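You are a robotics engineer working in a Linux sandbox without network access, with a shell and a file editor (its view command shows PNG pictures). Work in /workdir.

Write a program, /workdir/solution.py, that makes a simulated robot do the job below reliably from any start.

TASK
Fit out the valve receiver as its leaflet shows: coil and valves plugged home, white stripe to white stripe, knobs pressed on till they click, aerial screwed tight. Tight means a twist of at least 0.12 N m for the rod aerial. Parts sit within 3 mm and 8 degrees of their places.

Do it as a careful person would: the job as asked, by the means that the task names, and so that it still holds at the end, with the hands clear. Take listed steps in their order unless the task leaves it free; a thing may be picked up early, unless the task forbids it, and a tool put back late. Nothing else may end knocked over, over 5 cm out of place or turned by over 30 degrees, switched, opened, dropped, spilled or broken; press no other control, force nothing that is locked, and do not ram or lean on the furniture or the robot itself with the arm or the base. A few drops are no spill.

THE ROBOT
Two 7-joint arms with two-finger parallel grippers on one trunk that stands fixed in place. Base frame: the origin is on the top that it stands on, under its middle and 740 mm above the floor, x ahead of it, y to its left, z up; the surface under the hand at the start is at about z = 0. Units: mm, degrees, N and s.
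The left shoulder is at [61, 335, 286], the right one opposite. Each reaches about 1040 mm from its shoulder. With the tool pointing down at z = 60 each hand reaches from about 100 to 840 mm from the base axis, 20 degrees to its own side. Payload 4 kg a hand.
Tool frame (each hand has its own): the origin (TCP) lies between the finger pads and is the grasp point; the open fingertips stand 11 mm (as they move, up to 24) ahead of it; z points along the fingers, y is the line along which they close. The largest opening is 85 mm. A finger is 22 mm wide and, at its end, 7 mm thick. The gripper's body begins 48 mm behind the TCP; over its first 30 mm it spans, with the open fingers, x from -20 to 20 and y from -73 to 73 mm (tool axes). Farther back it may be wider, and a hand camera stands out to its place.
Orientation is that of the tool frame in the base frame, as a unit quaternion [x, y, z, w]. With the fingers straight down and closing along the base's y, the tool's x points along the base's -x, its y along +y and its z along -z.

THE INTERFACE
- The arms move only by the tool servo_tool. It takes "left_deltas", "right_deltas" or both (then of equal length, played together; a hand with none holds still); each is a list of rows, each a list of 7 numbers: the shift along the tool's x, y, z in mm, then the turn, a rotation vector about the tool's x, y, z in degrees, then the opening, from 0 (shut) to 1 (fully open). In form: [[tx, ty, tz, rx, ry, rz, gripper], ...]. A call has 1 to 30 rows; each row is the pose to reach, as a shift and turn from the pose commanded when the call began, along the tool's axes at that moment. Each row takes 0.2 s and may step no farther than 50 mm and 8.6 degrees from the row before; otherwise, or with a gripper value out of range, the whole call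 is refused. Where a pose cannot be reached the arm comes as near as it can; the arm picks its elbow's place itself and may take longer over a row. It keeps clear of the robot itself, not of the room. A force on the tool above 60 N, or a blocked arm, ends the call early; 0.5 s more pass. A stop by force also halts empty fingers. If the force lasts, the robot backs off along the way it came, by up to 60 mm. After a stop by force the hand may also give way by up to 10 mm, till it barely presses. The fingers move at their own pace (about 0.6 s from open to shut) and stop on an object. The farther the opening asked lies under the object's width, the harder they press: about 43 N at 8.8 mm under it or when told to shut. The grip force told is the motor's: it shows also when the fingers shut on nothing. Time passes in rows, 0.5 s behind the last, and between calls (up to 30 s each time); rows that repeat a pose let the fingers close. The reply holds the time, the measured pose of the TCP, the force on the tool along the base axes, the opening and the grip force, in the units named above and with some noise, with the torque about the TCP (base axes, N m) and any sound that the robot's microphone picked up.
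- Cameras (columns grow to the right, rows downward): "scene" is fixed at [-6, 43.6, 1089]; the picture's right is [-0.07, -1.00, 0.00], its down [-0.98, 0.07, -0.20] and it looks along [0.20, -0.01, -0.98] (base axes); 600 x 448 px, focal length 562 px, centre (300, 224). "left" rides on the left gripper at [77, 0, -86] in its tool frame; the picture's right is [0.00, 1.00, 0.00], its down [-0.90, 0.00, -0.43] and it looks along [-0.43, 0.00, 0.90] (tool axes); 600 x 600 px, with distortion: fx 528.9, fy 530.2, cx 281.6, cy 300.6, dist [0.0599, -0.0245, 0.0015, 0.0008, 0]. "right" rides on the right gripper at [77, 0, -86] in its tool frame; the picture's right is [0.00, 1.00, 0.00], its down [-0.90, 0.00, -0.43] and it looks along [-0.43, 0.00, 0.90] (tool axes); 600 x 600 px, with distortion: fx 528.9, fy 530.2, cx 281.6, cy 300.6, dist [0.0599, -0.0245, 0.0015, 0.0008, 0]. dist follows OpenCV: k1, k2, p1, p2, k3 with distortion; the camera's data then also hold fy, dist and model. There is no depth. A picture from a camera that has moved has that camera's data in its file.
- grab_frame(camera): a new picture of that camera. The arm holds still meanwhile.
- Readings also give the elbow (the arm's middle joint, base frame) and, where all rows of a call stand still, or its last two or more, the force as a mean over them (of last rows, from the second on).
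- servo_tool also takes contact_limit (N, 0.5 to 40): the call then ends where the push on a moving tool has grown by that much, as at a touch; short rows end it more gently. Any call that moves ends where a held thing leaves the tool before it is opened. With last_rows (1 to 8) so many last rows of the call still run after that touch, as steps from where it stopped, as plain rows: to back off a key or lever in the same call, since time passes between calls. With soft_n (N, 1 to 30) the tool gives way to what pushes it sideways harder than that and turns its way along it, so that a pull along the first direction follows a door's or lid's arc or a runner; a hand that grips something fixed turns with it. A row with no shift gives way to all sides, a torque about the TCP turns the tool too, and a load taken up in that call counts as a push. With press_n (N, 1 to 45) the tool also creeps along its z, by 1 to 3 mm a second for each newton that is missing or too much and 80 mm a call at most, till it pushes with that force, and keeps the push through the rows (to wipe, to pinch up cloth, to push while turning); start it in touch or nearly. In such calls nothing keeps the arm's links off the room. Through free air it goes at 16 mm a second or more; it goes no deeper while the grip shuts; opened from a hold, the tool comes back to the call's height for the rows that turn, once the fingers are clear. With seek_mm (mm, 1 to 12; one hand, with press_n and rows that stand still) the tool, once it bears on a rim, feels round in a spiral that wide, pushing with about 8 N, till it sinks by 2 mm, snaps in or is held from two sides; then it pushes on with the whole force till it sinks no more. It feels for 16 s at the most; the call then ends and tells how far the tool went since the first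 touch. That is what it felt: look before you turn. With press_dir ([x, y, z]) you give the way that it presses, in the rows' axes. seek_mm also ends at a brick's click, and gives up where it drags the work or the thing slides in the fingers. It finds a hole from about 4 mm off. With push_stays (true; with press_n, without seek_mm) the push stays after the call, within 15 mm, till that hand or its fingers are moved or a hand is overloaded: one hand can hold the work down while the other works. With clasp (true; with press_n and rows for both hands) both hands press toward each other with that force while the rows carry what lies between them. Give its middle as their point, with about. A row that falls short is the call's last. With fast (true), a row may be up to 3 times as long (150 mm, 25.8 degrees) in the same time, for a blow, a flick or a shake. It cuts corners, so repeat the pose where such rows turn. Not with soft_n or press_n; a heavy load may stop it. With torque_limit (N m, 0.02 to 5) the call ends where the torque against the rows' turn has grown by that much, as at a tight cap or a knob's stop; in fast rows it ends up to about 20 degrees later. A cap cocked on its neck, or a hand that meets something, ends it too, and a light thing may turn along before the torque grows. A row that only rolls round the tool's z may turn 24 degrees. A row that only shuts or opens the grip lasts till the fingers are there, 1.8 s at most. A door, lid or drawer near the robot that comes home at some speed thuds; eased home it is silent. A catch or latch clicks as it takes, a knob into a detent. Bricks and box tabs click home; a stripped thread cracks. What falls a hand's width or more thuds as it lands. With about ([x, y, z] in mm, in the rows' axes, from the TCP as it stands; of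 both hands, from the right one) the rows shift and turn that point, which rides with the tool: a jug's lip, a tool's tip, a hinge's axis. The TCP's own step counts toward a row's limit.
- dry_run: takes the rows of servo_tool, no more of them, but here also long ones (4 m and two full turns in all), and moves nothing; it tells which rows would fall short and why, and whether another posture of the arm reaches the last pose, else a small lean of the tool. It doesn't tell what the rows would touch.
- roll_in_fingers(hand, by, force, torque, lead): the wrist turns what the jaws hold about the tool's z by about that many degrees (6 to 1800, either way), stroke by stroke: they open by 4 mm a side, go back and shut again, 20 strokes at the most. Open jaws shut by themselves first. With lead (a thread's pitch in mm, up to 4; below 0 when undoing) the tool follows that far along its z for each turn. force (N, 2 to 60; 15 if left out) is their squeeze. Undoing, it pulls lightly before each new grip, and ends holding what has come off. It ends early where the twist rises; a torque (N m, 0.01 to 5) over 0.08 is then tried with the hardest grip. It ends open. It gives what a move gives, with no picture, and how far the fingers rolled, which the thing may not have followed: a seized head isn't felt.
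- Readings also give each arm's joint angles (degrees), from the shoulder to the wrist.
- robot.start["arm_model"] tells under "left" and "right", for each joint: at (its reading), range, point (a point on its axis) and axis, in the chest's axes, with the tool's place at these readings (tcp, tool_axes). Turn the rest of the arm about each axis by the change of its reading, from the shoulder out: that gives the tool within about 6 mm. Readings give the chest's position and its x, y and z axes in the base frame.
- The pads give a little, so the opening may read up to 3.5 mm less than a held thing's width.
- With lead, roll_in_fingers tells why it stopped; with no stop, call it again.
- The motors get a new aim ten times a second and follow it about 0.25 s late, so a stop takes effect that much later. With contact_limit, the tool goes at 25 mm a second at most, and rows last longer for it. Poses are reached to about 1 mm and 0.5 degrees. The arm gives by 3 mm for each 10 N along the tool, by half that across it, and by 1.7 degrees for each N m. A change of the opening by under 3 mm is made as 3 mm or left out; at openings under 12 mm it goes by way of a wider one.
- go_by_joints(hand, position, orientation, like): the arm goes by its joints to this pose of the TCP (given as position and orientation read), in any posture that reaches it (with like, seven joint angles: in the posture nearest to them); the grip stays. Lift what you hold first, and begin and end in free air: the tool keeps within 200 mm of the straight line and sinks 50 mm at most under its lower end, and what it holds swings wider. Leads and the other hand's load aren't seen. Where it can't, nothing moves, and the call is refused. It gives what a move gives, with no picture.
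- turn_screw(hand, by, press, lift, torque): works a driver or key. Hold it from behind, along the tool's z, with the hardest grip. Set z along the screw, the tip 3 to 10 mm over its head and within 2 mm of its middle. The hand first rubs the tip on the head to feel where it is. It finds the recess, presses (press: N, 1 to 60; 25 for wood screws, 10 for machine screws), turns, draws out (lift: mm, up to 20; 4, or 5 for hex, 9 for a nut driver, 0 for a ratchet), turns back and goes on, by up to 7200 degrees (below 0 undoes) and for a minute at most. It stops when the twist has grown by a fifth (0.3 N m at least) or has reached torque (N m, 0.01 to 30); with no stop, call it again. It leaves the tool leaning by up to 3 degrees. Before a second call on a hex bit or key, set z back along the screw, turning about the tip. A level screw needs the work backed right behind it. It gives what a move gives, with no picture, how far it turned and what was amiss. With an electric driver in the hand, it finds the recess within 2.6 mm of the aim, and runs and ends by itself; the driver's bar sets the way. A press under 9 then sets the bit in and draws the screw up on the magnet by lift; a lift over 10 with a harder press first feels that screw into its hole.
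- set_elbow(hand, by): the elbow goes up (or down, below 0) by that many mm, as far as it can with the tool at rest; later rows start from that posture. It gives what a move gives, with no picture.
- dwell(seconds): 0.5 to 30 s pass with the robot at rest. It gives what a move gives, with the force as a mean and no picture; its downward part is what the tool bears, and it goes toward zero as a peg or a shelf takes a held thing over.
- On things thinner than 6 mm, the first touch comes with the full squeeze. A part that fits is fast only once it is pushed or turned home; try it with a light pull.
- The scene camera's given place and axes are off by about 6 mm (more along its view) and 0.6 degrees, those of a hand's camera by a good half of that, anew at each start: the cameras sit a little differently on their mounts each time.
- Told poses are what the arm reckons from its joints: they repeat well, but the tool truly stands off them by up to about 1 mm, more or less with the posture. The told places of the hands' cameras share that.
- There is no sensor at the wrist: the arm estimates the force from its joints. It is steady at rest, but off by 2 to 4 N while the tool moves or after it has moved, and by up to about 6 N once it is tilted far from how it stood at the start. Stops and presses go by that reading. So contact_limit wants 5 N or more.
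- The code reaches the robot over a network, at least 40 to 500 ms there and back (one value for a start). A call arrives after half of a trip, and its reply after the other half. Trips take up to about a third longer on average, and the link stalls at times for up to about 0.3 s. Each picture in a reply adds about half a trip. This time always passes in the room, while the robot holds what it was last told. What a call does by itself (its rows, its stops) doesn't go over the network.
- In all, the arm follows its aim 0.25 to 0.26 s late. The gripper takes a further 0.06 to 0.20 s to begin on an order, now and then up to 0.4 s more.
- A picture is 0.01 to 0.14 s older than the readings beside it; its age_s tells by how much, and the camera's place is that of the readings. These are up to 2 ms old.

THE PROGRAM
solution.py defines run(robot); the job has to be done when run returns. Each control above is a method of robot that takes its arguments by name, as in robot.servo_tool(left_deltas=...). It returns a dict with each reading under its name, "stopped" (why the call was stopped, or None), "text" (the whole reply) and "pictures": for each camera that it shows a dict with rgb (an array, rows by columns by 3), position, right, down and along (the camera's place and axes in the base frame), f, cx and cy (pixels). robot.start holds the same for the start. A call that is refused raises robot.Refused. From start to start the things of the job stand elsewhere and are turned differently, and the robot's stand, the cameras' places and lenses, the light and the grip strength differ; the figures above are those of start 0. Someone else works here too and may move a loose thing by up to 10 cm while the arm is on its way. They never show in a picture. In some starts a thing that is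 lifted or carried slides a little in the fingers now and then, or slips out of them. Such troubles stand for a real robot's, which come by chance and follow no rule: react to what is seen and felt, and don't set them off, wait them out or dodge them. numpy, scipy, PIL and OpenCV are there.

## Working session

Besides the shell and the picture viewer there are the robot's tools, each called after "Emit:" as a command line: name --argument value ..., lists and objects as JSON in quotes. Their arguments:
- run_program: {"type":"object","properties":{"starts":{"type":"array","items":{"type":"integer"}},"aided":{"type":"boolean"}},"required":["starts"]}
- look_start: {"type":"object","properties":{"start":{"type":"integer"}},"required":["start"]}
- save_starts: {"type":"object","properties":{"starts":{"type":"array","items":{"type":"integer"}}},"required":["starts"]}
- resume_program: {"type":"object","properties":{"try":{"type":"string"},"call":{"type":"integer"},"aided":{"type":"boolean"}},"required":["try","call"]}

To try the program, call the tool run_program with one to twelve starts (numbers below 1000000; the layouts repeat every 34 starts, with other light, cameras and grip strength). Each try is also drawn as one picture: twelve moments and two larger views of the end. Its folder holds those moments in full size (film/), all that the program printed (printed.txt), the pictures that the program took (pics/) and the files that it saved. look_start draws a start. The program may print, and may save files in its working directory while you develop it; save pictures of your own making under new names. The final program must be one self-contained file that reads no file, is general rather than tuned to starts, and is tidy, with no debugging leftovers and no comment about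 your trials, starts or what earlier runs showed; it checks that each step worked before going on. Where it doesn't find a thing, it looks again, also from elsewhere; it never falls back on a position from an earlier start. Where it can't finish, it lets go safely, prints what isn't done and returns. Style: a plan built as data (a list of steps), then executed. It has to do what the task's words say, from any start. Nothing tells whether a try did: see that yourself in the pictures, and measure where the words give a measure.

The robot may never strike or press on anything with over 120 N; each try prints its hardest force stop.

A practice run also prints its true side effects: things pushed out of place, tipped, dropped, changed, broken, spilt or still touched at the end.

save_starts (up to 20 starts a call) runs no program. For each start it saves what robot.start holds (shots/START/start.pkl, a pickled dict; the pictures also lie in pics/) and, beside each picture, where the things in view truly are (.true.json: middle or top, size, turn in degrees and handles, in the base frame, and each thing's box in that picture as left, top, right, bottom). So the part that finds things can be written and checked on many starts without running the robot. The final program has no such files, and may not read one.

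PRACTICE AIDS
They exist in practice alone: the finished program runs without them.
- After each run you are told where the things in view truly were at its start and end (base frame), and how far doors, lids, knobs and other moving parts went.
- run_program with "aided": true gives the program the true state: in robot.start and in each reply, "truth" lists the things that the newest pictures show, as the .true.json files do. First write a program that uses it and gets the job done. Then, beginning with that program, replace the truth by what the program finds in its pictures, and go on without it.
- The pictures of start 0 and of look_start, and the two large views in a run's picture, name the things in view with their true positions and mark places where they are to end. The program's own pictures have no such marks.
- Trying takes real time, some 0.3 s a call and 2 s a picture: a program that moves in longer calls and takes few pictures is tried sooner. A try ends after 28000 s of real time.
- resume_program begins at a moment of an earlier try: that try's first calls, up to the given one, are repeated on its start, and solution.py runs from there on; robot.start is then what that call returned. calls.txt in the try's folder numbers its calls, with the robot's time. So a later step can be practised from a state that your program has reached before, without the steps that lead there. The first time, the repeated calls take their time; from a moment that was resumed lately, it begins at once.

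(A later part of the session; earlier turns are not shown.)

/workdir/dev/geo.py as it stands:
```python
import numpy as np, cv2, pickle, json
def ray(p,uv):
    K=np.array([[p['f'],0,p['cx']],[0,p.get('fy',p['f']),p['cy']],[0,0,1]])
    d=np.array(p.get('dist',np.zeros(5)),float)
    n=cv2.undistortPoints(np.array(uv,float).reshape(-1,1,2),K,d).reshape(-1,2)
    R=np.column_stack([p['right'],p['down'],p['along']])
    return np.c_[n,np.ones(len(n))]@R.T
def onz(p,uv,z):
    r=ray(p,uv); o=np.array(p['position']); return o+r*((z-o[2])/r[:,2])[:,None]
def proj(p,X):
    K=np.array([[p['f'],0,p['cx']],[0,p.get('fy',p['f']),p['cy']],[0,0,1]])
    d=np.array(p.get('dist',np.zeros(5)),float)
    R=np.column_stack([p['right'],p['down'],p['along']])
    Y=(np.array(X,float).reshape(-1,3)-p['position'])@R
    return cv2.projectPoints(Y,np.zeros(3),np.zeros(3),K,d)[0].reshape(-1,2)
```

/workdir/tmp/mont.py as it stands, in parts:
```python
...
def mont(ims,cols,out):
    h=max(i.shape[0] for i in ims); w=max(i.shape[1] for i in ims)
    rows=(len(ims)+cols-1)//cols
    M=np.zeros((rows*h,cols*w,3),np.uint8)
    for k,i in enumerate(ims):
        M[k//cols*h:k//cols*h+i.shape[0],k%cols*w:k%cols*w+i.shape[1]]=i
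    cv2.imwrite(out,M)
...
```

View /workdir/tmp/a.png

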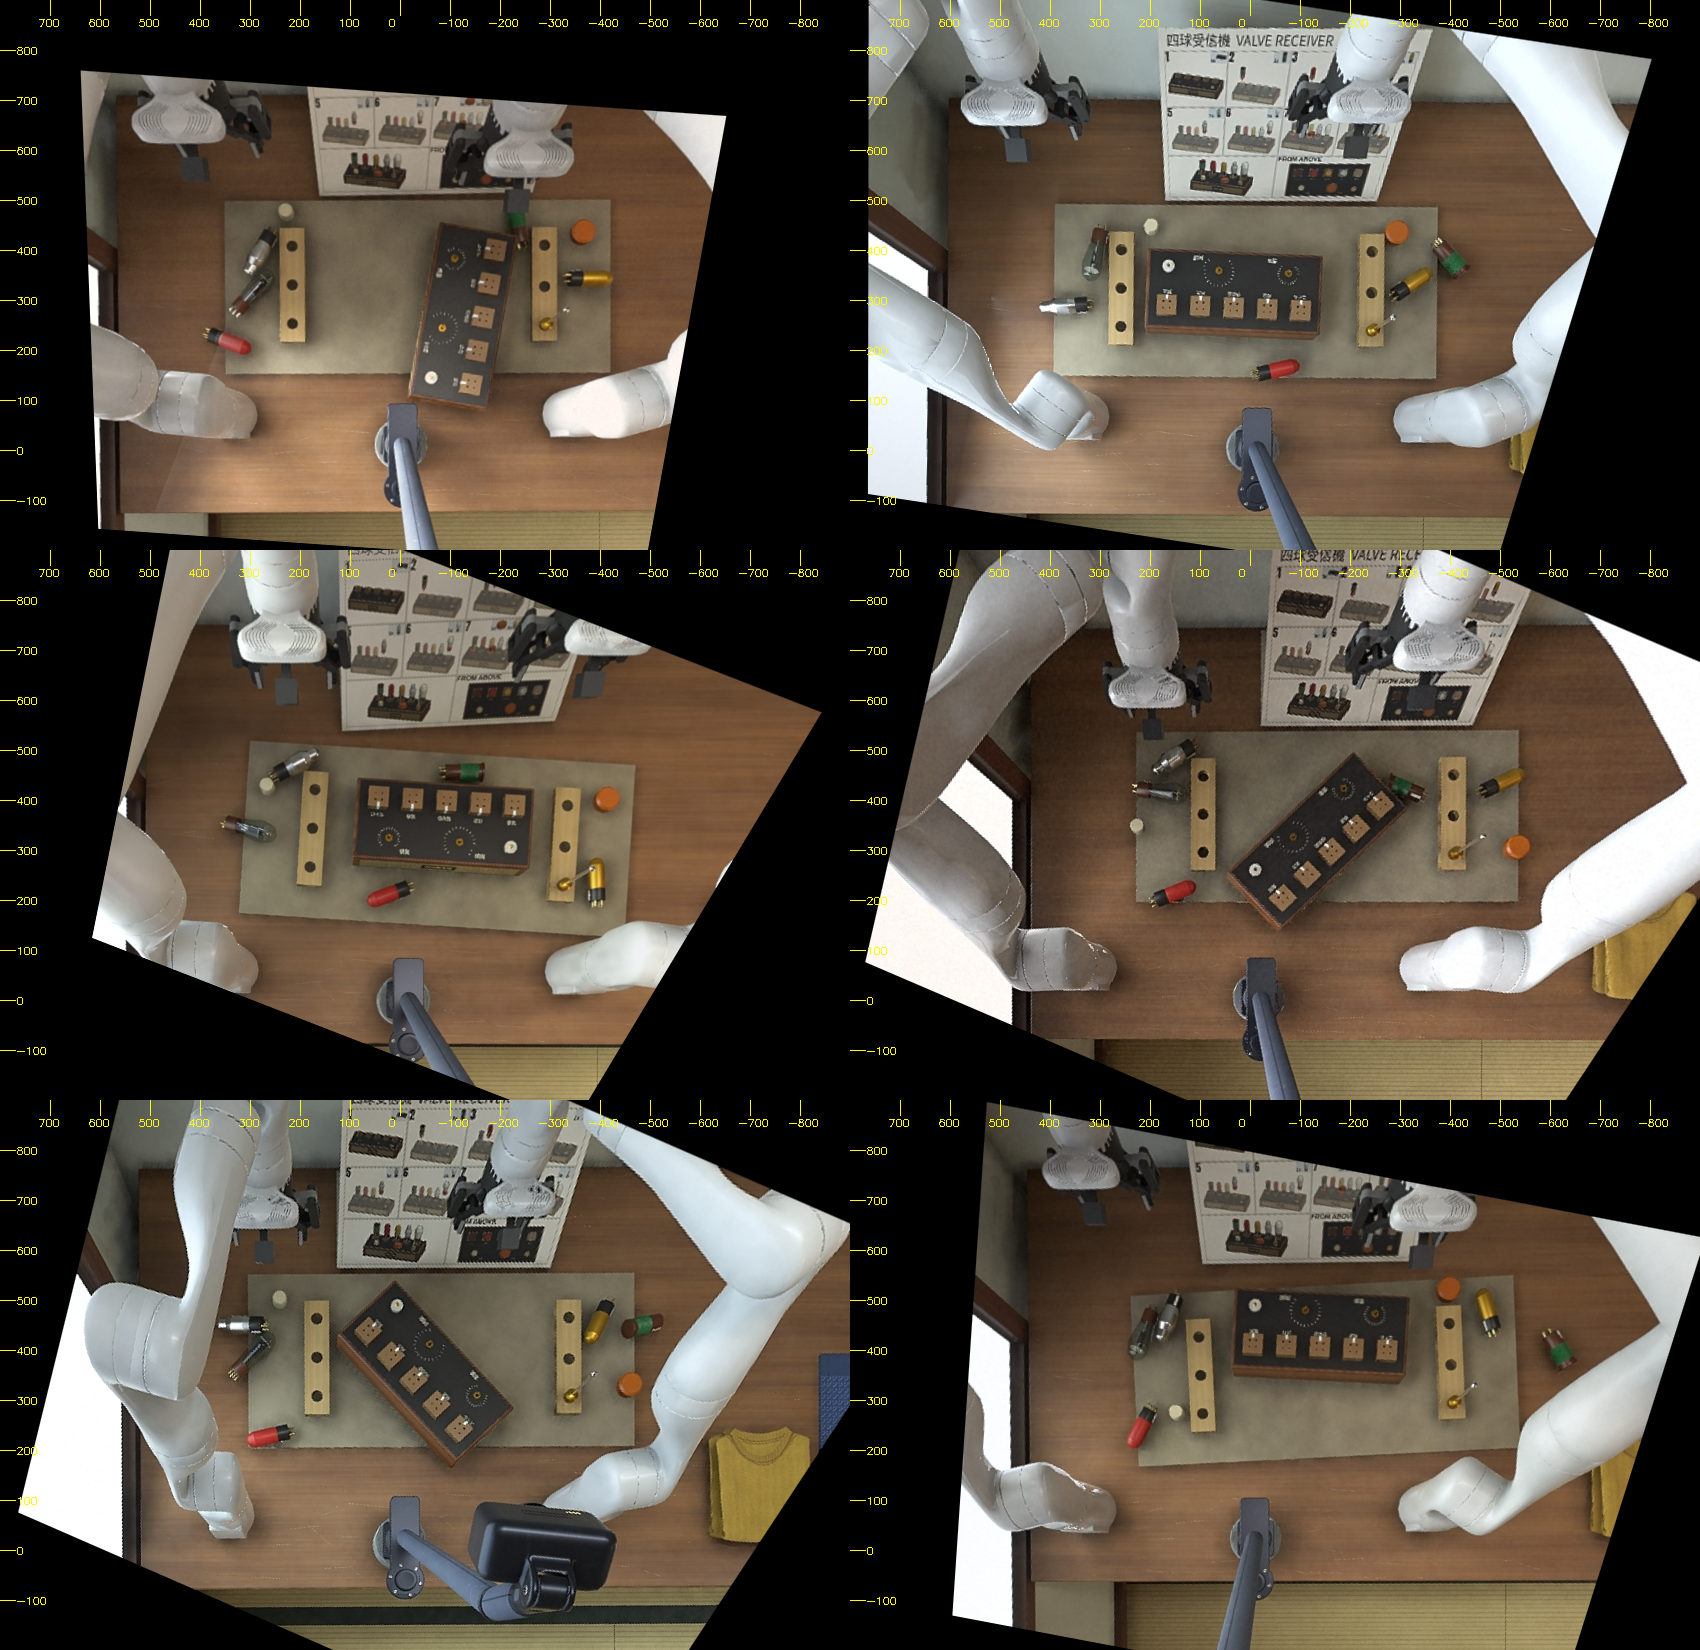

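```bash
cd /workdir; cat > dev/kin.py <<'E'
import math, pickle, time
import numpy as np, cv2
from scipy.spatial.transform import Rotation as Rot

def unit(v):
    v=np.asarray(v,float); return v/np.linalg.norm(v)
def axes(z,x):
    z=unit(z); x=np.asarray(x,float); x=unit(x-z*(x@z)); return np.column_stack([x,np.cross(z,x),z])
def pose(p=(0,0,0),R=np.eye(3)):
    T=np.eye(4); T[:3,:3]=R; T[:3,3]=p; return T
def shift(x=0,y=0,z=0): return pose((x,y,z))
def turn(x=0,y=0,z=0): return pose(R=cv2.Rodrigues(np.radians([x,y,z]).astype(float))[0])
def inv(T): return pose(-T[:3,:3].T@T[:3,3],T[:3,:3].T)
def rotvec(R): return Rot.from_matrix(R[:3,:3]).as_rotvec(degrees=True)
def down(p,yaw=0.):
    a=math.radians(yaw); return pose(p,axes([0,0,-1],[math.cos(a),math.sin(a),0]))
CAM=pose([77.,0,-86],axes([-0.43,0,0.903],[0,1,0]))
class Chain:
    def __init__(s,m,chest):
        s.at=np.array(m['at']); s.lim=np.array(m['range']); s.pt=np.array(m['point'])+chest
        s.ax=np.array([unit(a) for a in m['axis']])
        s.T0=pose(np.array(m['tcp'])+chest,Rot.from_matrix(np.array(m['tool_axes']).T).as_matrix())
    def fk(s,q):
        R=np.eye(3); t=np.zeros(3); P=[];A=[]
        for p,a,d in zip(s.pt,s.ax,np.radians(q-s.at)):
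            P.append(R@p+t); A.append(R@a)
            r=cv2.Rodrigues(a*d)[0]
            t=t+R@(p-r@p); R=R@r
        return pose(t,R)@s.T0,np.array(P),np.array(A)
    def ik(s,T,q,free=(0,1,3,4,5,6),n=40):
        q=np.array(q,float); free=list(free)
        for _ in range(n):
            F,P,A=s.fk(q)
            e=np.r_[(T[:3,3]-F[:3,3])/300,np.radians(rotvec(T[:3,:3]@F[:3,:3].T))]
            if np.abs(e).max()<1e-4: return q
            J=np.vstack([np.cross(A,F[:3,3]-P).T/300,A.T])[:,free]
            d=J.T@np.linalg.solve(J@J.T+1e-4*np.eye(6),e)
            q[free]+=np.degrees(d*min(1,0.4/np.abs(d).max()))
        return None
    def solve(s,T,j3=0):
        w=(T@[0,0,-310,1])[:3]-s.pt[1]
        q=np.array([math.degrees(math.atan2(w[1],w[0]))*s.ax[0][2],20,j3,100,0,60,0.])
        F=s.fk(q)[0]
        q[6]=0
        best=None
        for j7 in (0,120,-120):
            q[6]=j7; r=s.ik(T,q)
            if r is not None:
                r=(r+180)%360-180
                return r
class Bot:
    def __init__(s,robot):
        s.r=robot; s.last=robot.start; s.n=0
        try: s.model=robot.start['arm_model']
        except KeyError: s.model=pickle.load(open('/workdir/shots/4/start.pkl','rb'))['arm_model']
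        s.ch={h:Chain(s.model[h],np.array(s.last['chest position'])) for h in('left','right')}
        s.grip={h:min(1,s.last[h+'_grip_width']/85) for h in('left','right')}
    def T(s,h): return pose(s.last[h+'_position'],Rot.from_quat(s.last[h+'_orientation']).as_matrix())
    def q(s,h): return np.array(s.last[h+'_joint angles'])
    def rep(s,h,T,tag):
        E=inv(T)@s.T(h)
        print(tag,h,np.round(T[:3,3],1),'err',np.round(E[:3,3],1),np.round(rotvec(E),1),'J',s.last[h+'_joint angles'],'F',s.last[h+'_force'],'w',s.last[h+'_grip_width'],s.last[h+'_gripper_force'],'t',s.last['t'],s.last['stopped'] or '')
    def go(s,h,T,j3=0):
        q=s.ch[h].solve(T,j3)
        print('plan',None if q is None else np.round(q,1))
        if q is None: return
        try:
            s.last=s.r.go_by_joints(hand=h,position=[float(v) for v in T[:3,3]],orientation=[float(v) for v in Rot.from_matrix(T[:3,:3]).as_quat()],like=[float(v) for v in q])
        except s.r.Refused as e:
            print('REFUSED',e); return
        s.rep(h,T,'go'); return s.last
    def rows(s,h,T,g,step=45,ang=8):
        D=inv(s.T(h))@T; d=D[:3,3]; w=rotvec(D)
        n=max(1,math.ceil(np.linalg.norm(d)/step),math.ceil(np.linalg.norm(w)/ang))
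        return [[float(v) for v in (*(d*k/n),*(w*k/n),g)] for k in range(1,n+1)]
    def move(s,h,T,g=None,step=45,ang=8,hold=0,**kw):
        if g is None: g=s.grip[h]
        rows=s.rows(h,T,g,step,ang); rows+=[rows[-1]]*hold
        s.last=s.r.servo_tool(**{h+'_deltas':rows},**kw); s.grip[h]=g
        s.rep(h,T,'mv'); return s.last
    def raw(s,h,rows,**kw):
        s.last=s.r.servo_tool(**{h+'_deltas':[[float(v) for v in r] for r in rows]},**kw); s.grip[h]=rows[-1][6]
        s.rep(h,s.T(h),'raw'); s.extra(); return s.last
    def extra(s):
        print('   |',[l for l in s.last['text'].split('\n') if not l.startswith(('left_','right_','chest','t:'))])
    def jaw(s,h,w): return s.raw(h,[[0,0,0,0,0,0,w/85]])
    def snap(s,c,tag=''):
        r=s.last=s.r.grab_frame(camera=c)
        pickle.dump(r,open(f'snap{s.n:02d}_{c}_{tag}.pkl','wb')); s.n+=1
        return r
E
cat > dev/e3.py <<'E'
def run(robot):
    b=Bot(robot)
    T={t['name']:t for t in robot.start['truth']}
    C=np.array(T['receiver cabinet']['centre'])
    b.go('left',down([350,300,350],0)); b.extra()
    print(robot.dry_run(left_deltas=[[0,0,100,0,0,0,1]]))
    for h,sg in(('right',-1),('left',1)):
        for yaw,dy,tilt in((-90,0,0),(-90,70,10),(-45,0,0),(0,0,0),(0,80,20),(0,-80,20),(45,0,0),(90,0,0),(90,-70,10),(180,0,0),(180,80,20),(180,-80,20)):
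            R=(down([0,0,0],yaw)@turn(y=tilt))[:3,:3]
            tgt=C+[0,dy,25]
            p=tgt-(R@CAM[:3,2])*(230 if dy else 300)-R@CAM[:3,3]
            b.go(h,pose(p,R)); b.snap(h,'cal')
        b.go(h,down([350,sg*300,350],0))
    def tl(p,sg,t,yaw):
        return pose(p)@turn(x=-sg*t)@down([0,0,0],yaw)
    b.jaw('left',34)
    b.go('left',tl([380,60,300],1,45,0))
    b.go('right',tl([380,-90,330],-1,45,-90))
    b.snap('right','grip'); b.snap('left','grip'); b.snap('scene','grip')
    b.move('right',tl([380,-120,420],-1,45,-90));b.snap('right','grip')
    b.go('left',tl([380,60,300],1,45,90));b.snap('right','grip')
    b.go('left',tl([380,60,300],1,45,-90));b.snap('right','grip')
    b.move('right',tl([380,-90,330],-1,45,-90));b.snap('right','grip')
    b.jaw('left',60);b.jaw('right',30)
    b.go('left',tl([380,35,305],1,45,0))
    b.move('right',tl([380,-60,330],-1,45,-90))
    print(robot.dry_run(right_deltas=b.rows('right',tl([380,0,270],-1,45,-90),0.35,10))['text'])
    b.move('right',tl([380,0,270],-1,45,-90),step=10)
    b.snap('right','grip'); b.snap('left','grip'); b.snap('scene','grip')
    print(robot.dry_run(left_deltas=[[0,0,3*k,0,0,0,0.7] for k in range(1,15)])['text'])
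E
cat dev/kin.py dev/e3.py > solution.py
```

```text
(no output)
```

Emit:
run_program --starts '[4]' --aided true

```text
start 4: the program crashed; ended at 126 s after 58 calls; force stops 0; side effects: none; picture: runs/006_start4/film.png
truly, at the start (base frame, mm): receiver cabinet middle [328.0, -68.0, 49.0], turned -93.0 degrees; green coil middle [442.0, -110.0, 25.0], turned 3.0 degrees; red valve middle [206.0, 26.0, 24.0], turned -160.0 degrees; gold valve middle [230.0, -374.0, 24.0], turned 89.0 degrees; silver valve middle [455.0, 211.0, 26.0], turned 45.0 degrees; clear valve middle [331.0, 300.0, 26.0], turned 28.0 degrees; small cream knob middle [416.0, 266.0, 19.0], turned -67.0 degrees; large orange knob middle [393.0, -395.0, 19.0], turned 22.0 degrees; rod aerial middle [224.0, -307.0, 88.0], turned 87.0 degrees; valve receiver leaflet middle [639.0, -85.0, 133.0], turned -87.0 degrees; beige work board middle [318.0, -68.0, 17.0], turned -93.0 degrees
truly, at the end (base frame, mm): receiver cabinet middle [328.0, -68.0, 49.0], turned -93.0 degrees; green coil middle [442.0, -110.0, 25.0], turned 3.0 degrees; red valve middle [206.0, 26.0, 24.0], turned -160.0 degrees; gold valve middle [230.0, -374.0, 24.0], turned 89.0 degrees; silver valve middle [455.0, 211.0, 26.0], turned 45.0 degrees; clear valve middle [331.0, 300.0, 26.0], turned 28.0 degrees; small cream knob middle [416.0, 266.0, 19.0], turned -67.0 degrees; large orange knob middle [393.0, -395.0, 19.0], turned 22.0 degrees; rod aerial middle [224.0, -307.0, 88.0], turned 87.0 degrees; beige work board middle [318.0, -68.0, 17.0], turned -93.0 degrees; valve receiver leaflet middle [639.0, -85.0, 133.0], turned -87.0 degrees
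, 1.7, 91.1, -0.4, 68.9, -141.8] F [1.6, -0.4, 0.9] w 85.1 0.0 t 87.6 
plan [  62.7   42.7    0.    64.3    4.6   81.9 -153.7]
go left [ 328.  -137.6  197.6] err [-0.1  0.1  0.6] [ 0.1 -0.  -0.1] J [63.3, 42.8, 1.4, 64.3, 3.6, 81.9, -153.0] F [0.1, 0.9, 3.5] w 85.1 0.1 t 89.7 
plan [ 61.4  22.    0.   88.    0.   70.  118.6]
go left [276.  -68.  258.9] err [-0.3  0.  -0. ] [ 0.   0.  -0.2] J [60.4, 22.0, -1.3, 88.0, 0.5, 70.0, 118.0] F [1.3, -1.1, 1.1] w 85.1 0.0 t 104.3 
plan [ 38.7  33.3   0.   85.4 -12.7  77.5 145.8]
go left [349.   12.  195.8] err [-0.   0.   0.2] [-0.   0.   0.1] J [36.5, 33.5, -3.5, 85.3, -11.0, 77.1, 144.3] F [-0.5, -0.9, 0.6] w 85.1 0.1 t 106.5 
plan [ 50.3  48.5   0.   55.8 -15.3  88.8 131.8]
go left [ 349.  -148.   195.8] err [0.3 0.1 0.2] [-0.1 -0.1  0.1] J [49.4, 48.6, -2.5, 55.7, -13.4, 88.5, 130.7] F [1.9, 2.0, 2.0] w 85.1 0.0 t 108.8 
plan [  5.6  -2.7   0.  101.2   0.   81.5  -5.6]
go left [350. 300. 350.] err [-0.3  0.1  0.1] [-0.2  0.1  0.1] J [10.3, -2.9, 4.5, 101.4, 0.1, 81.4, -5.6] F [1.9, -0.9, 0.1] w 85.1 0.1 t 116.6 
raw left [349.7 299.9 349.9] err [0. 0. 0.] [0. 0. 0.] J [10.3, -2.9, 4.5, 101.4, 0.1, 81.4, -5.6] F [2.0, -1.0, 0.1] w 34.6 0.2 t 117.8 
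   | ["left joints allow a turn about the tool's z of: [180.0, -170.0]"]
plan [  8.9   9.3   0.  116.2 -53.7  60.1  21.8]
go left [380.  60. 300.] err [ 0.4 -0.1 -0.1] [-0.1 -0.1 -0. ] J [9.5, 9.3, 0.9, 116.2, -54.0, 60.3, 22.1] F [-1.1, 1.5, -0.1] w 34.6 0.0 t 121.3 
plan [  3.6   6.4   0.  113.2 -50.   67.2 -70.3]
go right [380. -90. 330.] err [-0.2  0.3  0.1] [ 0.1 -0.1 -0.1] J [4.0, 6.4, 0.5, 113.3, -50.1, 67.2, -70.1] F [0.1, -1.2, 1.7] w 85.1 0.0 t 125.4 
Traceback (most recent call last):
  File "solution.py", line 110, in run
    b.move('right',tl([380,-120,420],-1,45,-90));b.snap('right','grip')
    ~~~~~~^^^^^^^^^^^^^^^^^^^^^^^^^^^^^^^^^^^^^^
  File "solution.py", line 78, in move
    rows=s.rows(h,T,g,step,ang); rows+=[rows[-1]]*hold
  File "solution.py", line 73, in rows
    D=inv(s.T(h))@T; d=D[:3,3]; w=rotvec(D)
          ~~~^^^
  File "solution.py", line 58, in T
    def T(s,h): return pose(s.last[h+'_position'],Rot.from_quat(s.last[h+'_orientation']).as_matrix())
                            ~~~~~~^^^^^^^^^^^^^^^
KeyError: 'right_position'
```

```bash
cd /workdir; cut -c1-220 runs/006_start4/printed.txt | head -60
```

```text
plan [  5.6  -2.7   0.  101.2   0.   81.5  -5.6]
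go left [350. 300. 350.] err [0.1 0.4 0.2] [0.2 0.  0.1] J [0.2, -2.5, -5.4, 101.0, 0.0, 81.5, -5.6] F [0.6, 0.2, 1.2] w 85.1 0.0 t 8.7 
   | []
{'stopped': None, 'text': 'every row is in reach', 'every row is in reach': '', 'truth': [{'name': 'receiver cabinet', 'centre': [328.0, -68.0, 49.0], 'size': [330.0, 150.0, 79.0], 'yaw': -93.0, 'tilt': 0, 'foot_top_z': 
plan [  37.9    7.7    0.   107.6   -0.    64.7 -127.9]
go right [ 328.  -120.   258.9] err [-0.4  0.2  0.2] [-0.   0.2 -0.3] J [36.0, 7.9, -2.3, 107.4, 0.5, 64.9, -128.3] F [0.2, 0.2, 0.6] w 85.1 0.1 t 23.2 
plan [  55.    27.8    0.    91.9    6.1   68.7 -147.7]
go right [328.    1.6 197.6] err [-0.5  0.3  0.2] [-0.   0.1  0.1] J [55.7, 27.9, 0.8, 91.8, 5.8, 68.7, -147.6] F [1.6, -1.3, 1.2] w 85.1 0.0 t 25.1 
plan [ 36.3  12.6   0.  101.4  -0.   66.  -81.3]
go right [ 364.8 -104.8  258.9] err [ 0.2 -0.3  0.5] [ 0.1 -0.  -0.1] J [34.5, 12.7, -2.1, 101.4, 0.4, 65.9, -81.6] F [0.4, 0.4, -0.3] w 85.1 0.0 t 29.4 
plan [ 39.1  17.    0.   95.4  -0.   67.6 -39.1]
go right [380.  -68.  258.9] err [-0.4 -0.4  0.3] [-0.2 -0.2 -0.2] J [38.3, 17.2, -1.2, 95.1, 0.4, 67.9, -39.4] F [1.1, -1.7, 1.1] w 85.1 0.1 t 32.4 
plan [ 67.4  17.6   0.  111.9  26.2  45.7 -85.1]
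go right [307.   12.  195.8] err [-0.2 -0.3  0.6] [-0.3  0.   0.2] J [67.4, 17.9, -0.1, 111.6, 26.3, 45.9, -85.4] F [0.9, -0.3, 1.5] w 85.1 0.1 t 35.6 
plan [ 51.9   0.7   0.  133.6  27.1  36.2 -72.7]
go right [ 307.  -148.   195.8] err [ 0.2  0.3 -0.2] [0.1 0.  0.1] J [55.4, 0.5, 3.8, 133.7, 26.9, 36.0, -72.4] F [0.6, 1.4, 1.1] w 85.1 0.0 t 37.5 
plan [44.3 18.6  0.  93.  -0.  68.3  0.7]
go right [364.8 -31.2 258.9] err [ 0.1  0.2 -0.3] [-0.  -0.3 -0.2] J [43.1, 18.8, -1.5, 92.7, 0.6, 68.6, 0.4] F [0.6, -1.4, -1.3] w 85.1 0.0 t 42.2 
plan [49.3 16.9  0.  95.6 -0.  67.6 40.7]
go right [328.  -16.  258.9] err [-0.2 -0.1 -0.2] [-0.2 -0.1 -0. ] J [49.9, 16.8, 0.5, 95.6, 0.1, 67.5, 40.6] F [2.2, -1.1, 1.0] w 85.1 0.1 t 45.1 
plan [ 27.1   8.    0.  121.4 -12.3  46.6  71. ]
go right [ 328.  -137.6  197.6] err [-0.1 -0.5 -0.2] [0.2 0.2 0.1] J [29.3, 8.0, 2.7, 121.5, -13.2, 46.8, 72.1] F [1.5, 1.9, 2.7] w 85.1 0.1 t 47.6 
plan [ 50.3   7.5   0.  107.8  -0.   64.7 129.7]
go right [276.  -68.  258.9] err [-0.6 -0.1  0.1] [ 0.   0.  -0.1] J [48.0, 7.7, -2.5, 107.7, 0.4, 64.7, 129.5] F [0.9, -0.7, 1.1] w 85.1 0.1 t 51.5 
plan [ 40.8  35.2   0.   81.9 -13.2  78.6 143.6]
go right [349.   12.  195.8] err [-0.7  0.3 -0.3] [0.1 0.1 0.1] J [38.7, 35.5, -3.3, 81.4, -11.6, 78.7, 142.1] F [0.6, -0.5, 0.9] w 85.1 0.0 t 53.6 
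plan [ 24.6  24.9   0.  100.1  -8.5  73.4 159.2]
go right [ 349.  -148.   195.8] err [-0.2 -0.1  0. ] [ 0.1 -0.3  0.1] J [25.5, 24.8, 1.1, 100.3, -8.8, 73.3, 159.4] F [2.1, 1.2, -0.5] w 85.1 0.0 t 55.5 
plan [  5.6  -2.7   0.  101.2  -0.   81.5  -5.6]
go right [ 350. -300.  350.] err [ 0.1  0.  -0.1] [0.  0.  0.1] J [11.4, -2.8, 5.4, 101.3, 0.3, 81.4, -6.1] F [1.2, 0.5, -0.2] w 85.1 0.1 t 64.7 
plan [59.1 31.3  0.  72.8  0.  75.9 30.9]
go left [ 328.  -120.   258.9] err [ 0.6 -0.2  0.3] [-0.2 -0.   0. ] J [57.8, 31.5, -2.1, 72.6, 0.9, 76.0, 30.2] F [0.4, 2.0, 1.2] w 85.1 0.0 t 67.8 
plan [ 45.5  17.8   0.  108.   -9.5  47.4  50.5]
go left [328.    1.6 197.6] err [-0.6  0.  -0.1] [-0.1 -0.2  0.1] J [43.1, 18.0, -3.0, 107.7, -8.1, 47.5, 49.3] F [1.5, -1.5, 1.6] w 85.1 0.1 t 70.3 
plan [54.8 32.3  0.  71.   0.  76.6 -9.8]
go left [ 364.8 -104.8  258.9] err [ 0.1 -0.4  0.2] [-0.1  0.  -0.1] J [55.9, 32.3, 2.1, 71.1, -1.2, 76.6, -8.9] F [-0.1, 1.0, 0.9] w 85.1 0.1 t 74.3 
plan [ 51.1  29.5   0.   75.8   0.   74.6 -51.1]
go left [380.  -68.  258.9] err [-0.3  0.3  0.4] [-0.2  0.   0.1] J [51.1, 29.4, 0.1, 76.1, -0.2, 74.3, -50.8] F [0.1, -1.1, 0.3] w 85.1 0.1 t 77.3 
plan [ 65.9  15.1   0.  115.6  26.7  44.  -84.4]
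go left [307.   12.  195.8] err [ 0.3  0.3 -0.4] [0.2 0.  0. ] J [65.6, 15.2, -0.3, 115.4, 26.8, 44.3, -84.5] F [0.2, -1.2, 0.9] w 85.1 0.0 t 80.0 
plan [ 73.4  32.3   0.   87.2  23.1  56.8 -85.5]
go left [ 307.  -148.   195.8] err [-0.4  0.4  0.7] [ 0.4 -0.1 -0.1] J [73.4, 32.6, -0.2, 86.8, 23.1, 57.2, -85.6] F [-0.5, 1.4, 0.8] w 85.1 0.0 t 82.2 
plan [ 49.7  24.5   0.   84.1   0.   71.4 -94.7]
go left [364.8 -31.2 258.9] err [ 0.8 -0.1 -0.5] [-0.1  0.1 -0. ] J [49.7, 24.4, 0.0, 84.2, 0.1, 71.2, -94.7] F [-0.1, -0.7, 0.6] w 85.1 0.0 t 84.3 
plan [  52.1   20.     0.    91.     0.    69.  -142.1]
go left [328.  -16.  258.9] err [ 0.  -0.3  0.3] [-0.2  0.1 -0.2] J [53.5, 19.9, 1.7, 91.1, -0.4, 68.9, -141.8] F [1.6, -0.4, 0.9] w 85.1 0.0 t 87.6 
plan [  62.7   42.7    0.    64.3    4.6   81.9 -153.7]
go left [ 328.  -137.6  197.6] err [-0.1  0.1  0.6] [ 0.1 -0.  -0.1] J [63.3, 42.8, 1.4, 64.3, 3.6, 81.9, -153.0] F [0.1, 0.9, 3.5] w 85.1 0.1 t 89.7 
plan [ 61.4  22.    0.   88.    0.   70.  118.6]
go left [276.  -68.  258.9] err [-0.3  0.  -0. ] [ 0.   0.  -0.2] J [60.4, 22.0, -1.3, 88.0, 0.5, 70.0, 118.0] F [1.3, -1.1, 1.1] w 85.1 0.0 t 104.3 
plan [ 38.7  33.3   0.   85.4 -12.7  77.5 145.8]
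go left [349.   12.  195.8] err [-0.   0.   0.2] [-0.   0.   0.1] J [36.5, 33.5, -3.5, 85.3, -11.0, 77.1, 144.3] F [-0.5, -0.9, 0.6] w 85.1 0.1 t 106.5 
plan [ 50.3  48.5   0.   55.8 -15.3  88.8 131.8]
go left [ 349.  -148.   195.8] err [0.3 0.1 0.2] [-0.1 -0.1  0.1] J [49.4, 48.6, -2.5, 55.7, -13.4, 88.5, 130.7] F [1.9, 2.0, 2.0] w 85.1 0.0 t 108.8 
plan [  5.6  -2.7   0.  101.2   0.   81.5  -5.6]
go left [350. 300. 350.] err [-0.3  0.1  0.1] [-0.2  0.1  0.1] J [10.3, -2.9, 4.5, 101.4, 0.1, 81.4, -5.6] F [1.9, -0.9, 0.1] w 85.1 0.1 t 116.6 
raw left [349.7 299.9 349.9] err [0. 0. 0.] [0. 0. 0.] J [10.3, -2.9, 4.5, 101.4, 0.1, 81.4, -5.6] F [2.0, -1.0, 0.1] w 34.6 0.2 t 117.8 
   | ["left joints allow a turn about the tool's z of: [180.0, -170.0]"]
plan [  8.9   9.3   0.  116.2 -53.7  60.1  21.8]
go left [380.  60. 300.] err [ 0.4 -0.1 -0.1] [-0.1 -0.1 -0. ] J [9.5, 9.3, 0.9, 116.2, -54.0, 60.3, 22.1] F [-1.1, 1.5, -0.1] w 34.6 0.0 t 121.3 
```

```bash
cd /workdir; cat > dev/ba.py <<'E'
import sys,glob; sys.path.insert(0,'dev'); sys.path.insert(0,'tmp')
from geo import *; from kin import *; from mont import mont
from scipy.optimize import least_squares
def load(pat):
    out=[]
    for f in sorted(glob.glob(pat)):
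        r=pickle.load(open(f,'rb')); c=list(r['pictures'])[0]; p=r['pictures'][c]; p['cam']=c; p['file']=f; out.append(p)
    return out
def camT(p): return pose(p['position'],Rot.from_matrix(np.column_stack([p['right'],p['down'],p['along']])).as_matrix())
def vec2T(v): return pose(v[:3])@turn(*v[3:])
def project(p,T,X):
    K=np.array([[p['f'],0,p['cx']],[0,p.get('fy',p['f']),p['cy']],[0,0,1]])
    Y=(np.array(X,float).reshape(-1,3)-T[:3,3])@T[:3,:3]
    return cv2.projectPoints(Y,np.zeros(3),np.zeros(3),K,np.array(p['dist'],float))[0].reshape(-1,2)
def holes(p):
    g=p['rgb'][...,0].astype(np.float32); g=cv2.GaussianBlur(g,(0,0),0.6)
    c=cv2.morphologyEx(g,cv2.MORPH_CLOSE,cv2.getStructuringElement(cv2.MORPH_ELLIPSE,(23,23)))
    d=(c-g)/(c+5)
    n,l,st,ce=cv2.connectedComponentsWithStats((d>0.4).astype(np.uint8))
    o=[]
    for i in range(1,n):
        x,y,w,h,a=st[i]
        if a>12 and a>0.62*w*h and max(w,h)<1.5*min(w,h): o.append([*ce[i],a])
    return np.array(o)
if __name__=='__main__':
    V=load('runs/006_start4/snap*cal.pkl')
    print(V[0].keys(), pickle.load(open(V[0]['file'],'rb')).keys())
    p=V[3]; H=holes(p); C=pose([328,-68,0])@turn(z=-93)
    X=onz(p,H[:,:2],86); print(np.round((X-C[:3,3])@C[:3,:3],1))
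    mont([v['rgb'][...,::-1] for v in V[:6]],3,'tmp/a.png')
E
python3 dev/ba.py
```

```text
dict_keys(['position', 'right', 'down', 'along', 'f', 'cx', 'cy', 'fy', 'dist', 'model', 'age_s', 'rgb', 'cam', 'file']) dict_keys(['stopped', 'text', 'taken', 'truth', 'pictures'])
[[-131.6   40.1   86. ]
 [-119.7   40.1   86. ]
 [ -69.5   39.7   86. ]
 [ -57.4   39.5   86. ]
 [  -7.3   39.1   86. ]
 [   4.9   39.1   86. ]
 [-131.8   28.2   86. ]
 [-119.7   28.    86. ]
 [  55.1   38.6   86. ]
 [  67.1   38.6   86. ]
 [ -69.5   27.7   86. ]
 [ 117.4   38.2   86. ]
 [ -57.6   27.5   86. ]
 [ 129.4   38.    86. ]
 [  -7.5   27.1   86. ]
 [   4.7   27.    86. ]
 [  54.9   26.6   86. ]
 [  67.    26.7   86. ]
 [-116.1   12.9   86. ]
 [ 117.2   26.1   86. ]
 [-109.6   13.9   86. ]
 [ 129.4   26.    86. ]
 [ -68.8   14.2   86. ]
 [ -13.6   14.2   86. ]
 [  49.4   13.    86. ]
 [  27.4  -32.    86. ]
 [   6.2  -44.    86. ]]
```

```bash
cd /workdir; cat > dev/ba2.py <<'E'
import sys; sys.path.insert(0,'dev')
from ba import *
V=load('runs/006_start4/snap*cal.pkl')
M0=np.array([[x+a,33+b,0] for x in(-124,-62,0,62,124) for a in(-6,6) for b in(-6,6)],float)
C0=pose([328,-68,86])@turn(z=-93)
def tr(T,X): return X@T[:3,:3].T+T[:3,3]
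obs=[]
for k,p in enumerate(V):
    H=holes(p); uv=project(p,camT(p),tr(C0,M0))
    best=None
    for dx in range(-12,13,2):
        for dy in range(-12,13,2):
            d=np.linalg.norm(uv[:,None]+[dx,dy]-H[None,:,:2],axis=2); s=np.minimum(d.min(1),5).sum()
            if best is None or s<best[0]: best=(s,d)
    d=best[1]; ok=d.min(1)<5
    obs.append((k,np.where(ok)[0],H[d.argmin(1)[ok],:2]))
    print(k,ok.sum(),end='; ')
def res(x,free):
    C=C0@vec2T(x[:6]); E={'right':vec2T(x[6:12]),'left':vec2T(x[12:18])}
    M=np.array([[i*x[18]+a*x[19],33+b*x[20],0] for i in(-2,-1,0,1,2) for a in(-1,1) for b in(-1,1)],float)
    return [(project(V[k],camT(V[k])@E[V[k]['cam']],tr(C,M[i]))-uv).ravel() for k,i,uv in obs if len(i)]
x0=np.r_[np.zeros(18),62,6,6]
r=least_squares(lambda x:np.concatenate(res(x,0)),x0,loss='soft_l1')
print(); print(np.round(r.x,2)); print(np.round(C0@vec2T(r.x[:6]),3))
for e in res(r.x,0): e=e.reshape(-1,2); print(np.round(e.mean(0),2),np.round(e.std(0),2))
pickle.dump((C0@vec2T(r.x[:6]),{'right':vec2T(r.x[6:12]),'left':vec2T(r.x[12:18])}),open('tmp/cal4.pkl','wb'))
for h in ('right','left'):
    sel=[j for j,o in enumerate([o for o in obs if len(o[1])]) if V[o[0]]['cam']==h]
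    r2=least_squares(lambda x:np.concatenate([e for j,e in enumerate(res(x,0)) if j in sel]),r.x,loss='soft_l1')
    print(h,np.round(r2.x,2),np.sqrt(np.mean(r2.fun**2)))
E
python3 dev/ba2.py
```

```text
0 19; 1 12; 2 17; 3 20; 4 12; 5 12; 6 18; 7 16; 8 12; 9 19; 10 11; 11 11; 12 17; 13 12; 14 18; 15 20; 16 12; 17 12; 18 18; 19 15; 20 12; 21 16; 22 11; 23 11; 
[ 4.900e-01  8.200e-01  2.010e+00 -4.000e-02 -9.000e-02 -4.100e-01
  1.070e+00 -2.300e-01 -1.100e+00 -1.700e-01  1.300e-01 -2.000e-02
  1.500e-01 -1.650e+00 -4.300e-01 -0.000e+00 -2.300e-01  2.200e-01
  6.195e+01  5.990e+00  5.990e+00]
[[-5.90000e-02  9.98000e-01  1.00000e-03  3.28797e+02]
 [-9.98000e-01 -5.90000e-02  2.00000e-03 -6.85290e+01]
 [ 2.00000e-03 -1.00000e-03  1.00000e+00  8.80130e+01]
 [ 0.00000e+00  0.00000e+00  0.00000e+00  1.00000e+00]]
[-0.57  0.51] [0.13 0.25]
[ 0.38 -0.04] [0.06 0.17]
[-0.63 -0.07] [0.12 0.21]
[ 0.54 -0.76] [0.29 0.11]
[-1.06 -0.84] [0.37 0.1 ]
[-0.39 -0.75] [0.13 0.11]
[ 0.16 -0.27] [0.24 0.1 ]
[ 0.55 -0.07] [0.13 0.4 ]
[1.11 0.4 ] [0.12 0.27]
[0.22 0.37] [0.32 0.14]
[0.12 0.6 ] [0.33 0.15]
[-0.68  1.32] [0.42 0.13]
[ 0.49 -0.58] [0.1  0.42]
[ 0.45 -0.04] [0.09 0.29]
[0.67 0.2 ] [0.31 0.19]
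[-0.12  0.43] [0.26 0.07]
[0.61 0.34] [0.17 0.08]
[-0.22  0.96] [0.23 0.12]
[-0.28  0.39] [0.18 0.13]
[-0.57 -0.02] [0.15 0.14]
[-0.78 -0.43] [0.08 0.26]
[-0.03 -0.33] [0.18 0.12]
[-0.17 -0.2 ] [0.39 0.11]
[-0.16 -1.26] [0.26 0.09]
right [ 5.7000e-01  4.3000e-01  2.1500e+00 -7.0000e-02 -2.0000e-02 -4.9000e-01
  9.3000e-01 -3.4000e-01 -4.6000e-01 -2.1000e-01  1.6000e-01  8.0000e-02
 -1.9484e+02 -5.1175e+02  1.7770e+01 -0.0000e+00 -2.3000e-01  2.2000e-01
  6.1880e+01  5.9800e+00  5.9900e+00] 0.37267191710373776
left [ 4.0000e-01  1.1800e+00  1.9600e+00  5.0000e-02 -1.4000e-01 -3.1000e-01
 -1.1534e+02  2.6180e+01  1.0206e+02  1.5994e+02 -2.2904e+02 -2.5653e+02
  3.0000e-01 -1.5800e+00 -1.0400e+00  2.0000e-02 -2.6000e-01  1.1000e-01
  6.1990e+01  6.0000e+00  6.0000e+00] 0.19583484291878073
```

```bash
cd /workdir; cat > dev/ba3.py <<'E'
import sys; sys.path.insert(0,'dev')
from ba import *
np.set_printoptions(suppress=True,precision=2,linewidth=150)
C,E=pickle.load(open('tmp/cal4.pkl','rb'))
def tr(T,X): return X@T[:3,:3].T+T[:3,3]
M=np.array([[x+a,33+b,0] for x in(-124,-62,0,62,124) for a in(-6,6) for b in(-6,6)],float)
V=load('runs/006_start4/snap*cal.pkl')+load('runs/004_start4/snap*cab.pkl')
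for p in V:
    T=camT(p)@E[p['cam']]; H=holes(p); uv=project(p,T,tr(C,M))
    d=np.linalg.norm(uv[:,None]-H[None,:,:2],axis=2); ok=d.min(1)<4
    r=least_squares(lambda x:np.r_[(project(p,T@vec2T(np.r_[x,0,0,0]),tr(C,M[ok]))-H[d.argmin(1)[ok],:2]).ravel(),x*0.3],np.zeros(3))
    p['T']=T@vec2T(np.r_[r.x,0,0,0])
def ortho(p,z,x0,x1,y0,y1,s):
    X,Y=np.meshgrid(np.arange(x0,x1,1/s),np.arange(y1,y0,-1/s))
    uv=project(p,p['T'],tr(C,np.c_[X.ravel(),Y.ravel(),z+0*X.ravel()])).reshape(*X.shape,2).astype(np.float32)
    return cv2.remap(p['rgb'][...,::-1],uv[...,0],uv[...,1],cv2.INTER_CUBIC)
if __name__=='__main__':
    # plane sweep on features
    for name,box in (('text',(-140,140,-2,10)),('ticks',(-10,60,-70,0)),('edge',(-50,50,-80,-66)),('disc',(110,140,-45,-15))):
        sc=[]
        for z in np.arange(-24,0,0.5):
            I=np.array([ortho(p,z,*box,2)[...,1].astype(float) for p in V[:12]]); I=np.array([cv2.GaussianBlur(i,(0,0),.7)-cv2.GaussianBlur(i,(0,0),3) for i in I])
            sc.append((np.median(I,0)**2).mean())
        print(name,np.arange(-24,0,0.5)[np.argmax(sc)])
    z=-16
    im=np.median([ortho(p,z,-175,175,-85,85,5) for p in V[:12]+V[24:]],0).astype(np.uint8)
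    for x in range(-170,171,10): cv2.line(im,((x+175)*5,0),((x+175)*5,10),(0,255,255)); cv2.putText(im,str(x),((x+175)*5-12,22),0,0.35,(0,255,255))
    for y in range(-80,81,10): cv2.line(im,(0,(85-y)*5),(10,(85-y)*5),(0,255,255)); cv2.putText(im,str(y),(12,(85-y)*5+4),0,0.35,(0,255,255))
    im2=ortho(V[26],0,-90,90,10,60,9.7)
    cv2.imwrite('tmp/a.png',np.vstack([im[:,:1746],im2[:,:1746]]))
E
python3 dev/ba3.py
```

```text
text -14.5
ticks -14.5
edge -19.0
disc -9.0
```

View /workdir/tmp/a.png

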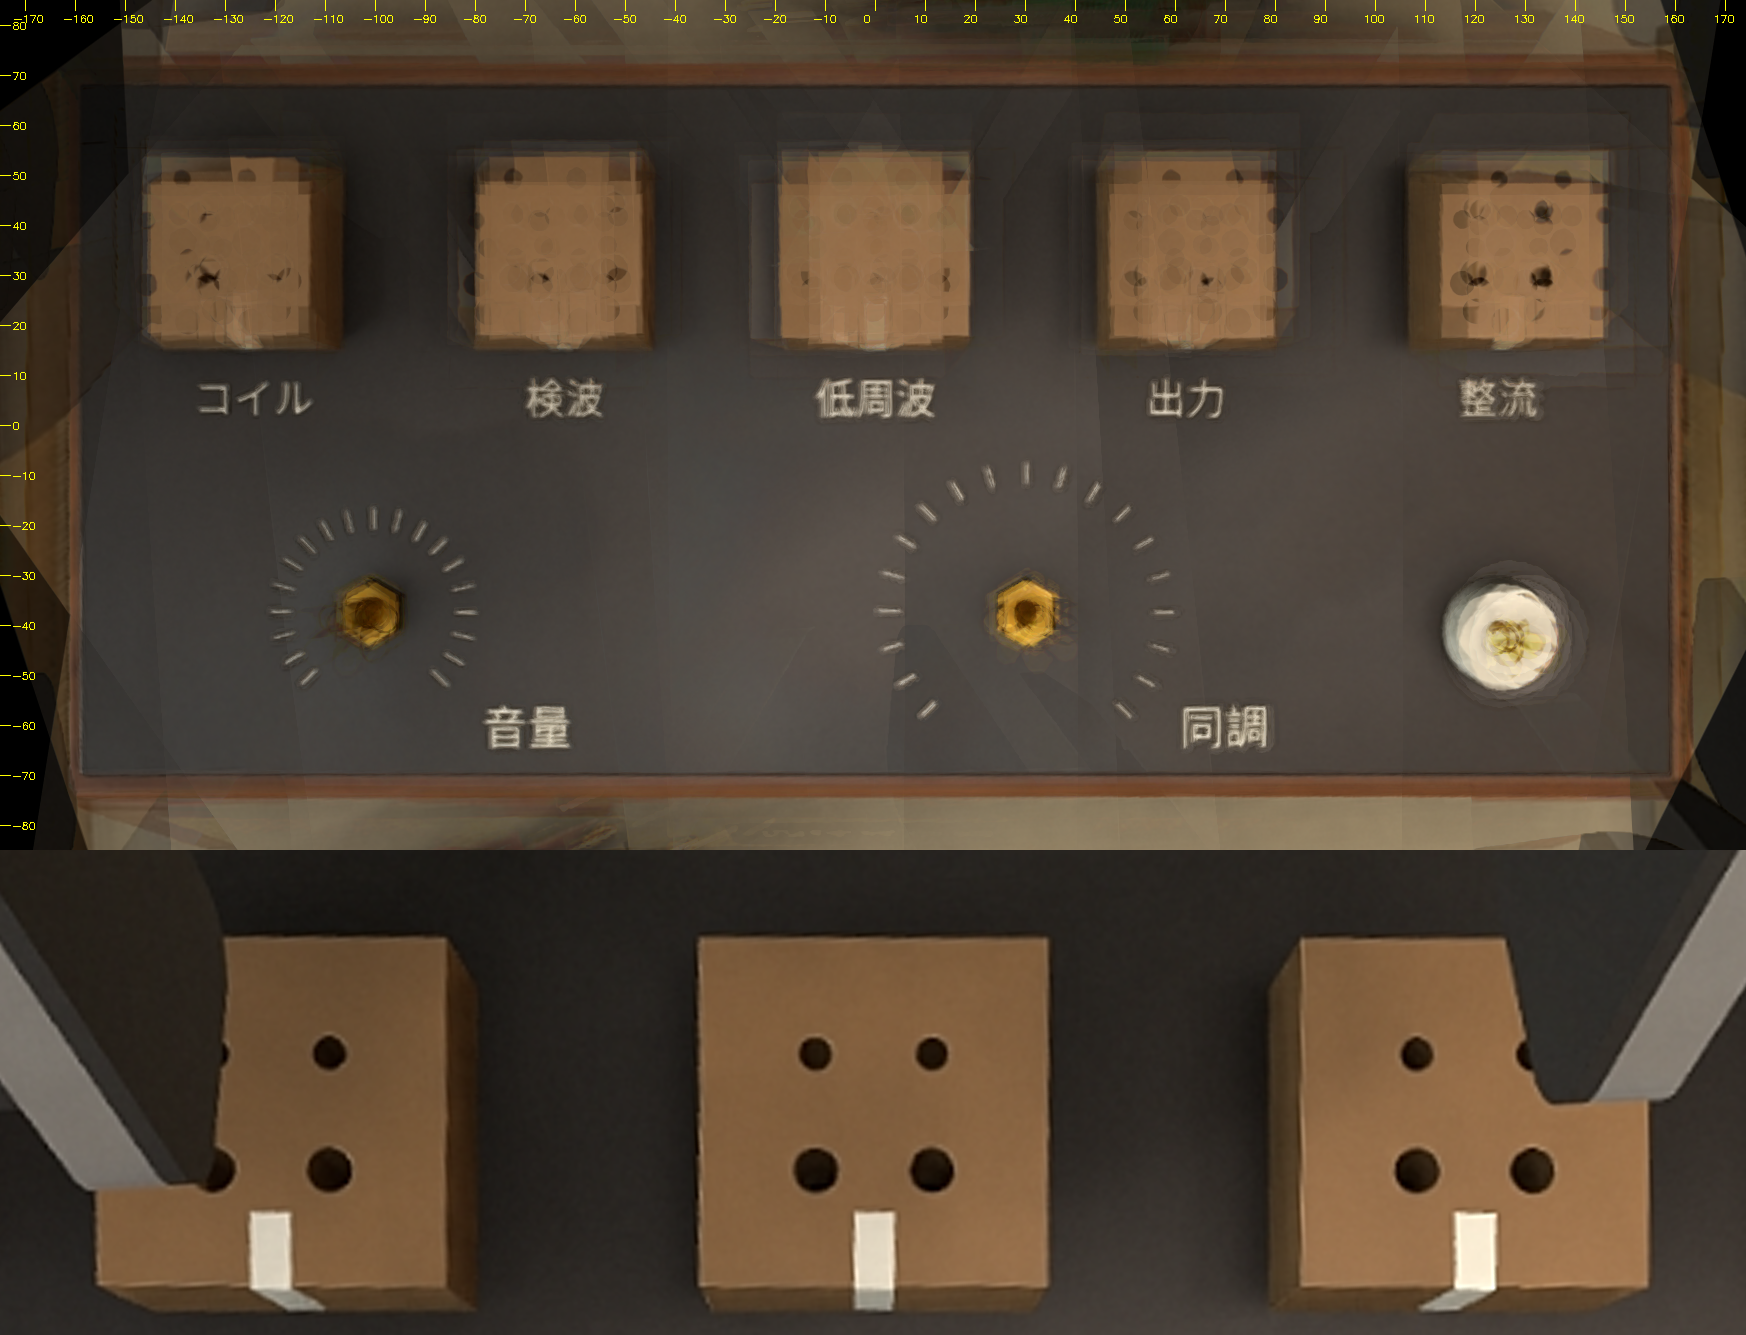

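```bash
cd /workdir; cat > dev/prof.py <<'E'
import sys; sys.path.insert(0,'dev')
from ba import *
np.set_printoptions(suppress=True,precision=2,linewidth=150)
C,E=pickle.load(open('tmp/cal4.pkl','rb'))
ims=[]
# picture coords (rotated 180) of the base's bottom centre and the top
for f,a,b,za,zb in (('09',(237,304),(444,304),24,27),('10',(325,392),(319,186),24,24),('13',(217,345),(432,233),24,29),('14',(192,270),(467,326),19,31),('16',(408,255),(190,338),24,24)):
    p=load(f'runs/004_start4/snap{f}*')[0]; T=camT(p)@E[p['cam']]
    q=dict(p,position=T[:3,3],right=T[:3,0],down=T[:3,1],along=T[:3,2])
    A=onz(q,[599-a[0],599-a[1]],za)[0]; B=onz(q,[599-b[0],599-b[1]],zb)[0]
    d=unit(B-A); n=unit(np.cross(d,(A+B)/2-T[:3,3])); print(f,A,B,d,np.linalg.norm(B-A))
    S,Rr=np.meshgrid(np.arange(-20,110,1/6.5),np.arange(-28,28,1/6.5))
    uv=project(p,T,A+S.reshape(-1,1)*d+Rr.reshape(-1,1)*n).reshape(*S.shape,2).astype(np.float32)
    im=cv2.remap(p['rgb'][...,::-1],uv[...,0],uv[...,1],cv2.INTER_CUBIC)
    im=(255*(im/255.)**0.7).astype(np.uint8)
    for x in range(-20,110,5): u=int((x+20)*6.5); cv2.line(im,(u,0),(u,10),(0,255,255)); cv2.putText(im,str(x),(u-8,22),0,0.35,(0,255,255))
    for y in range(-25,26,5): u=int((y+28)*6.5); cv2.line(im,(0,u),(10,u),(0,255,255)); cv2.putText(im,str(y),(12,u+4),0,0.35,(0,255,255))
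    ims.append(im)
mont(ims,2,'tmp/a.png')
E
python3 dev/prof.py
```

```text
09 [442.11 -77.11  24.  ] [ 441.15 -156.     27.  ] [-0.01 -1.    0.04] 78.95424045926008
10 [ 195.6  -375.08   24.  ] [ 278.62 -373.02   24.  ] [1.   0.02 0.  ] 83.04651118466533
13 [436.88 246.36  24.  ] [479.4 164.9  29. ] [ 0.46 -0.89  0.05] 92.02413182412262
14 [343.74 347.37  19.  ] [317.7  243.61  31.  ] [-0.24 -0.96  0.11] 107.64936009354224
16 [221.91 -10.29  24.  ] [189.5   71.61  24.  ] [-0.37  0.93  0.  ] 88.07369686320615
```

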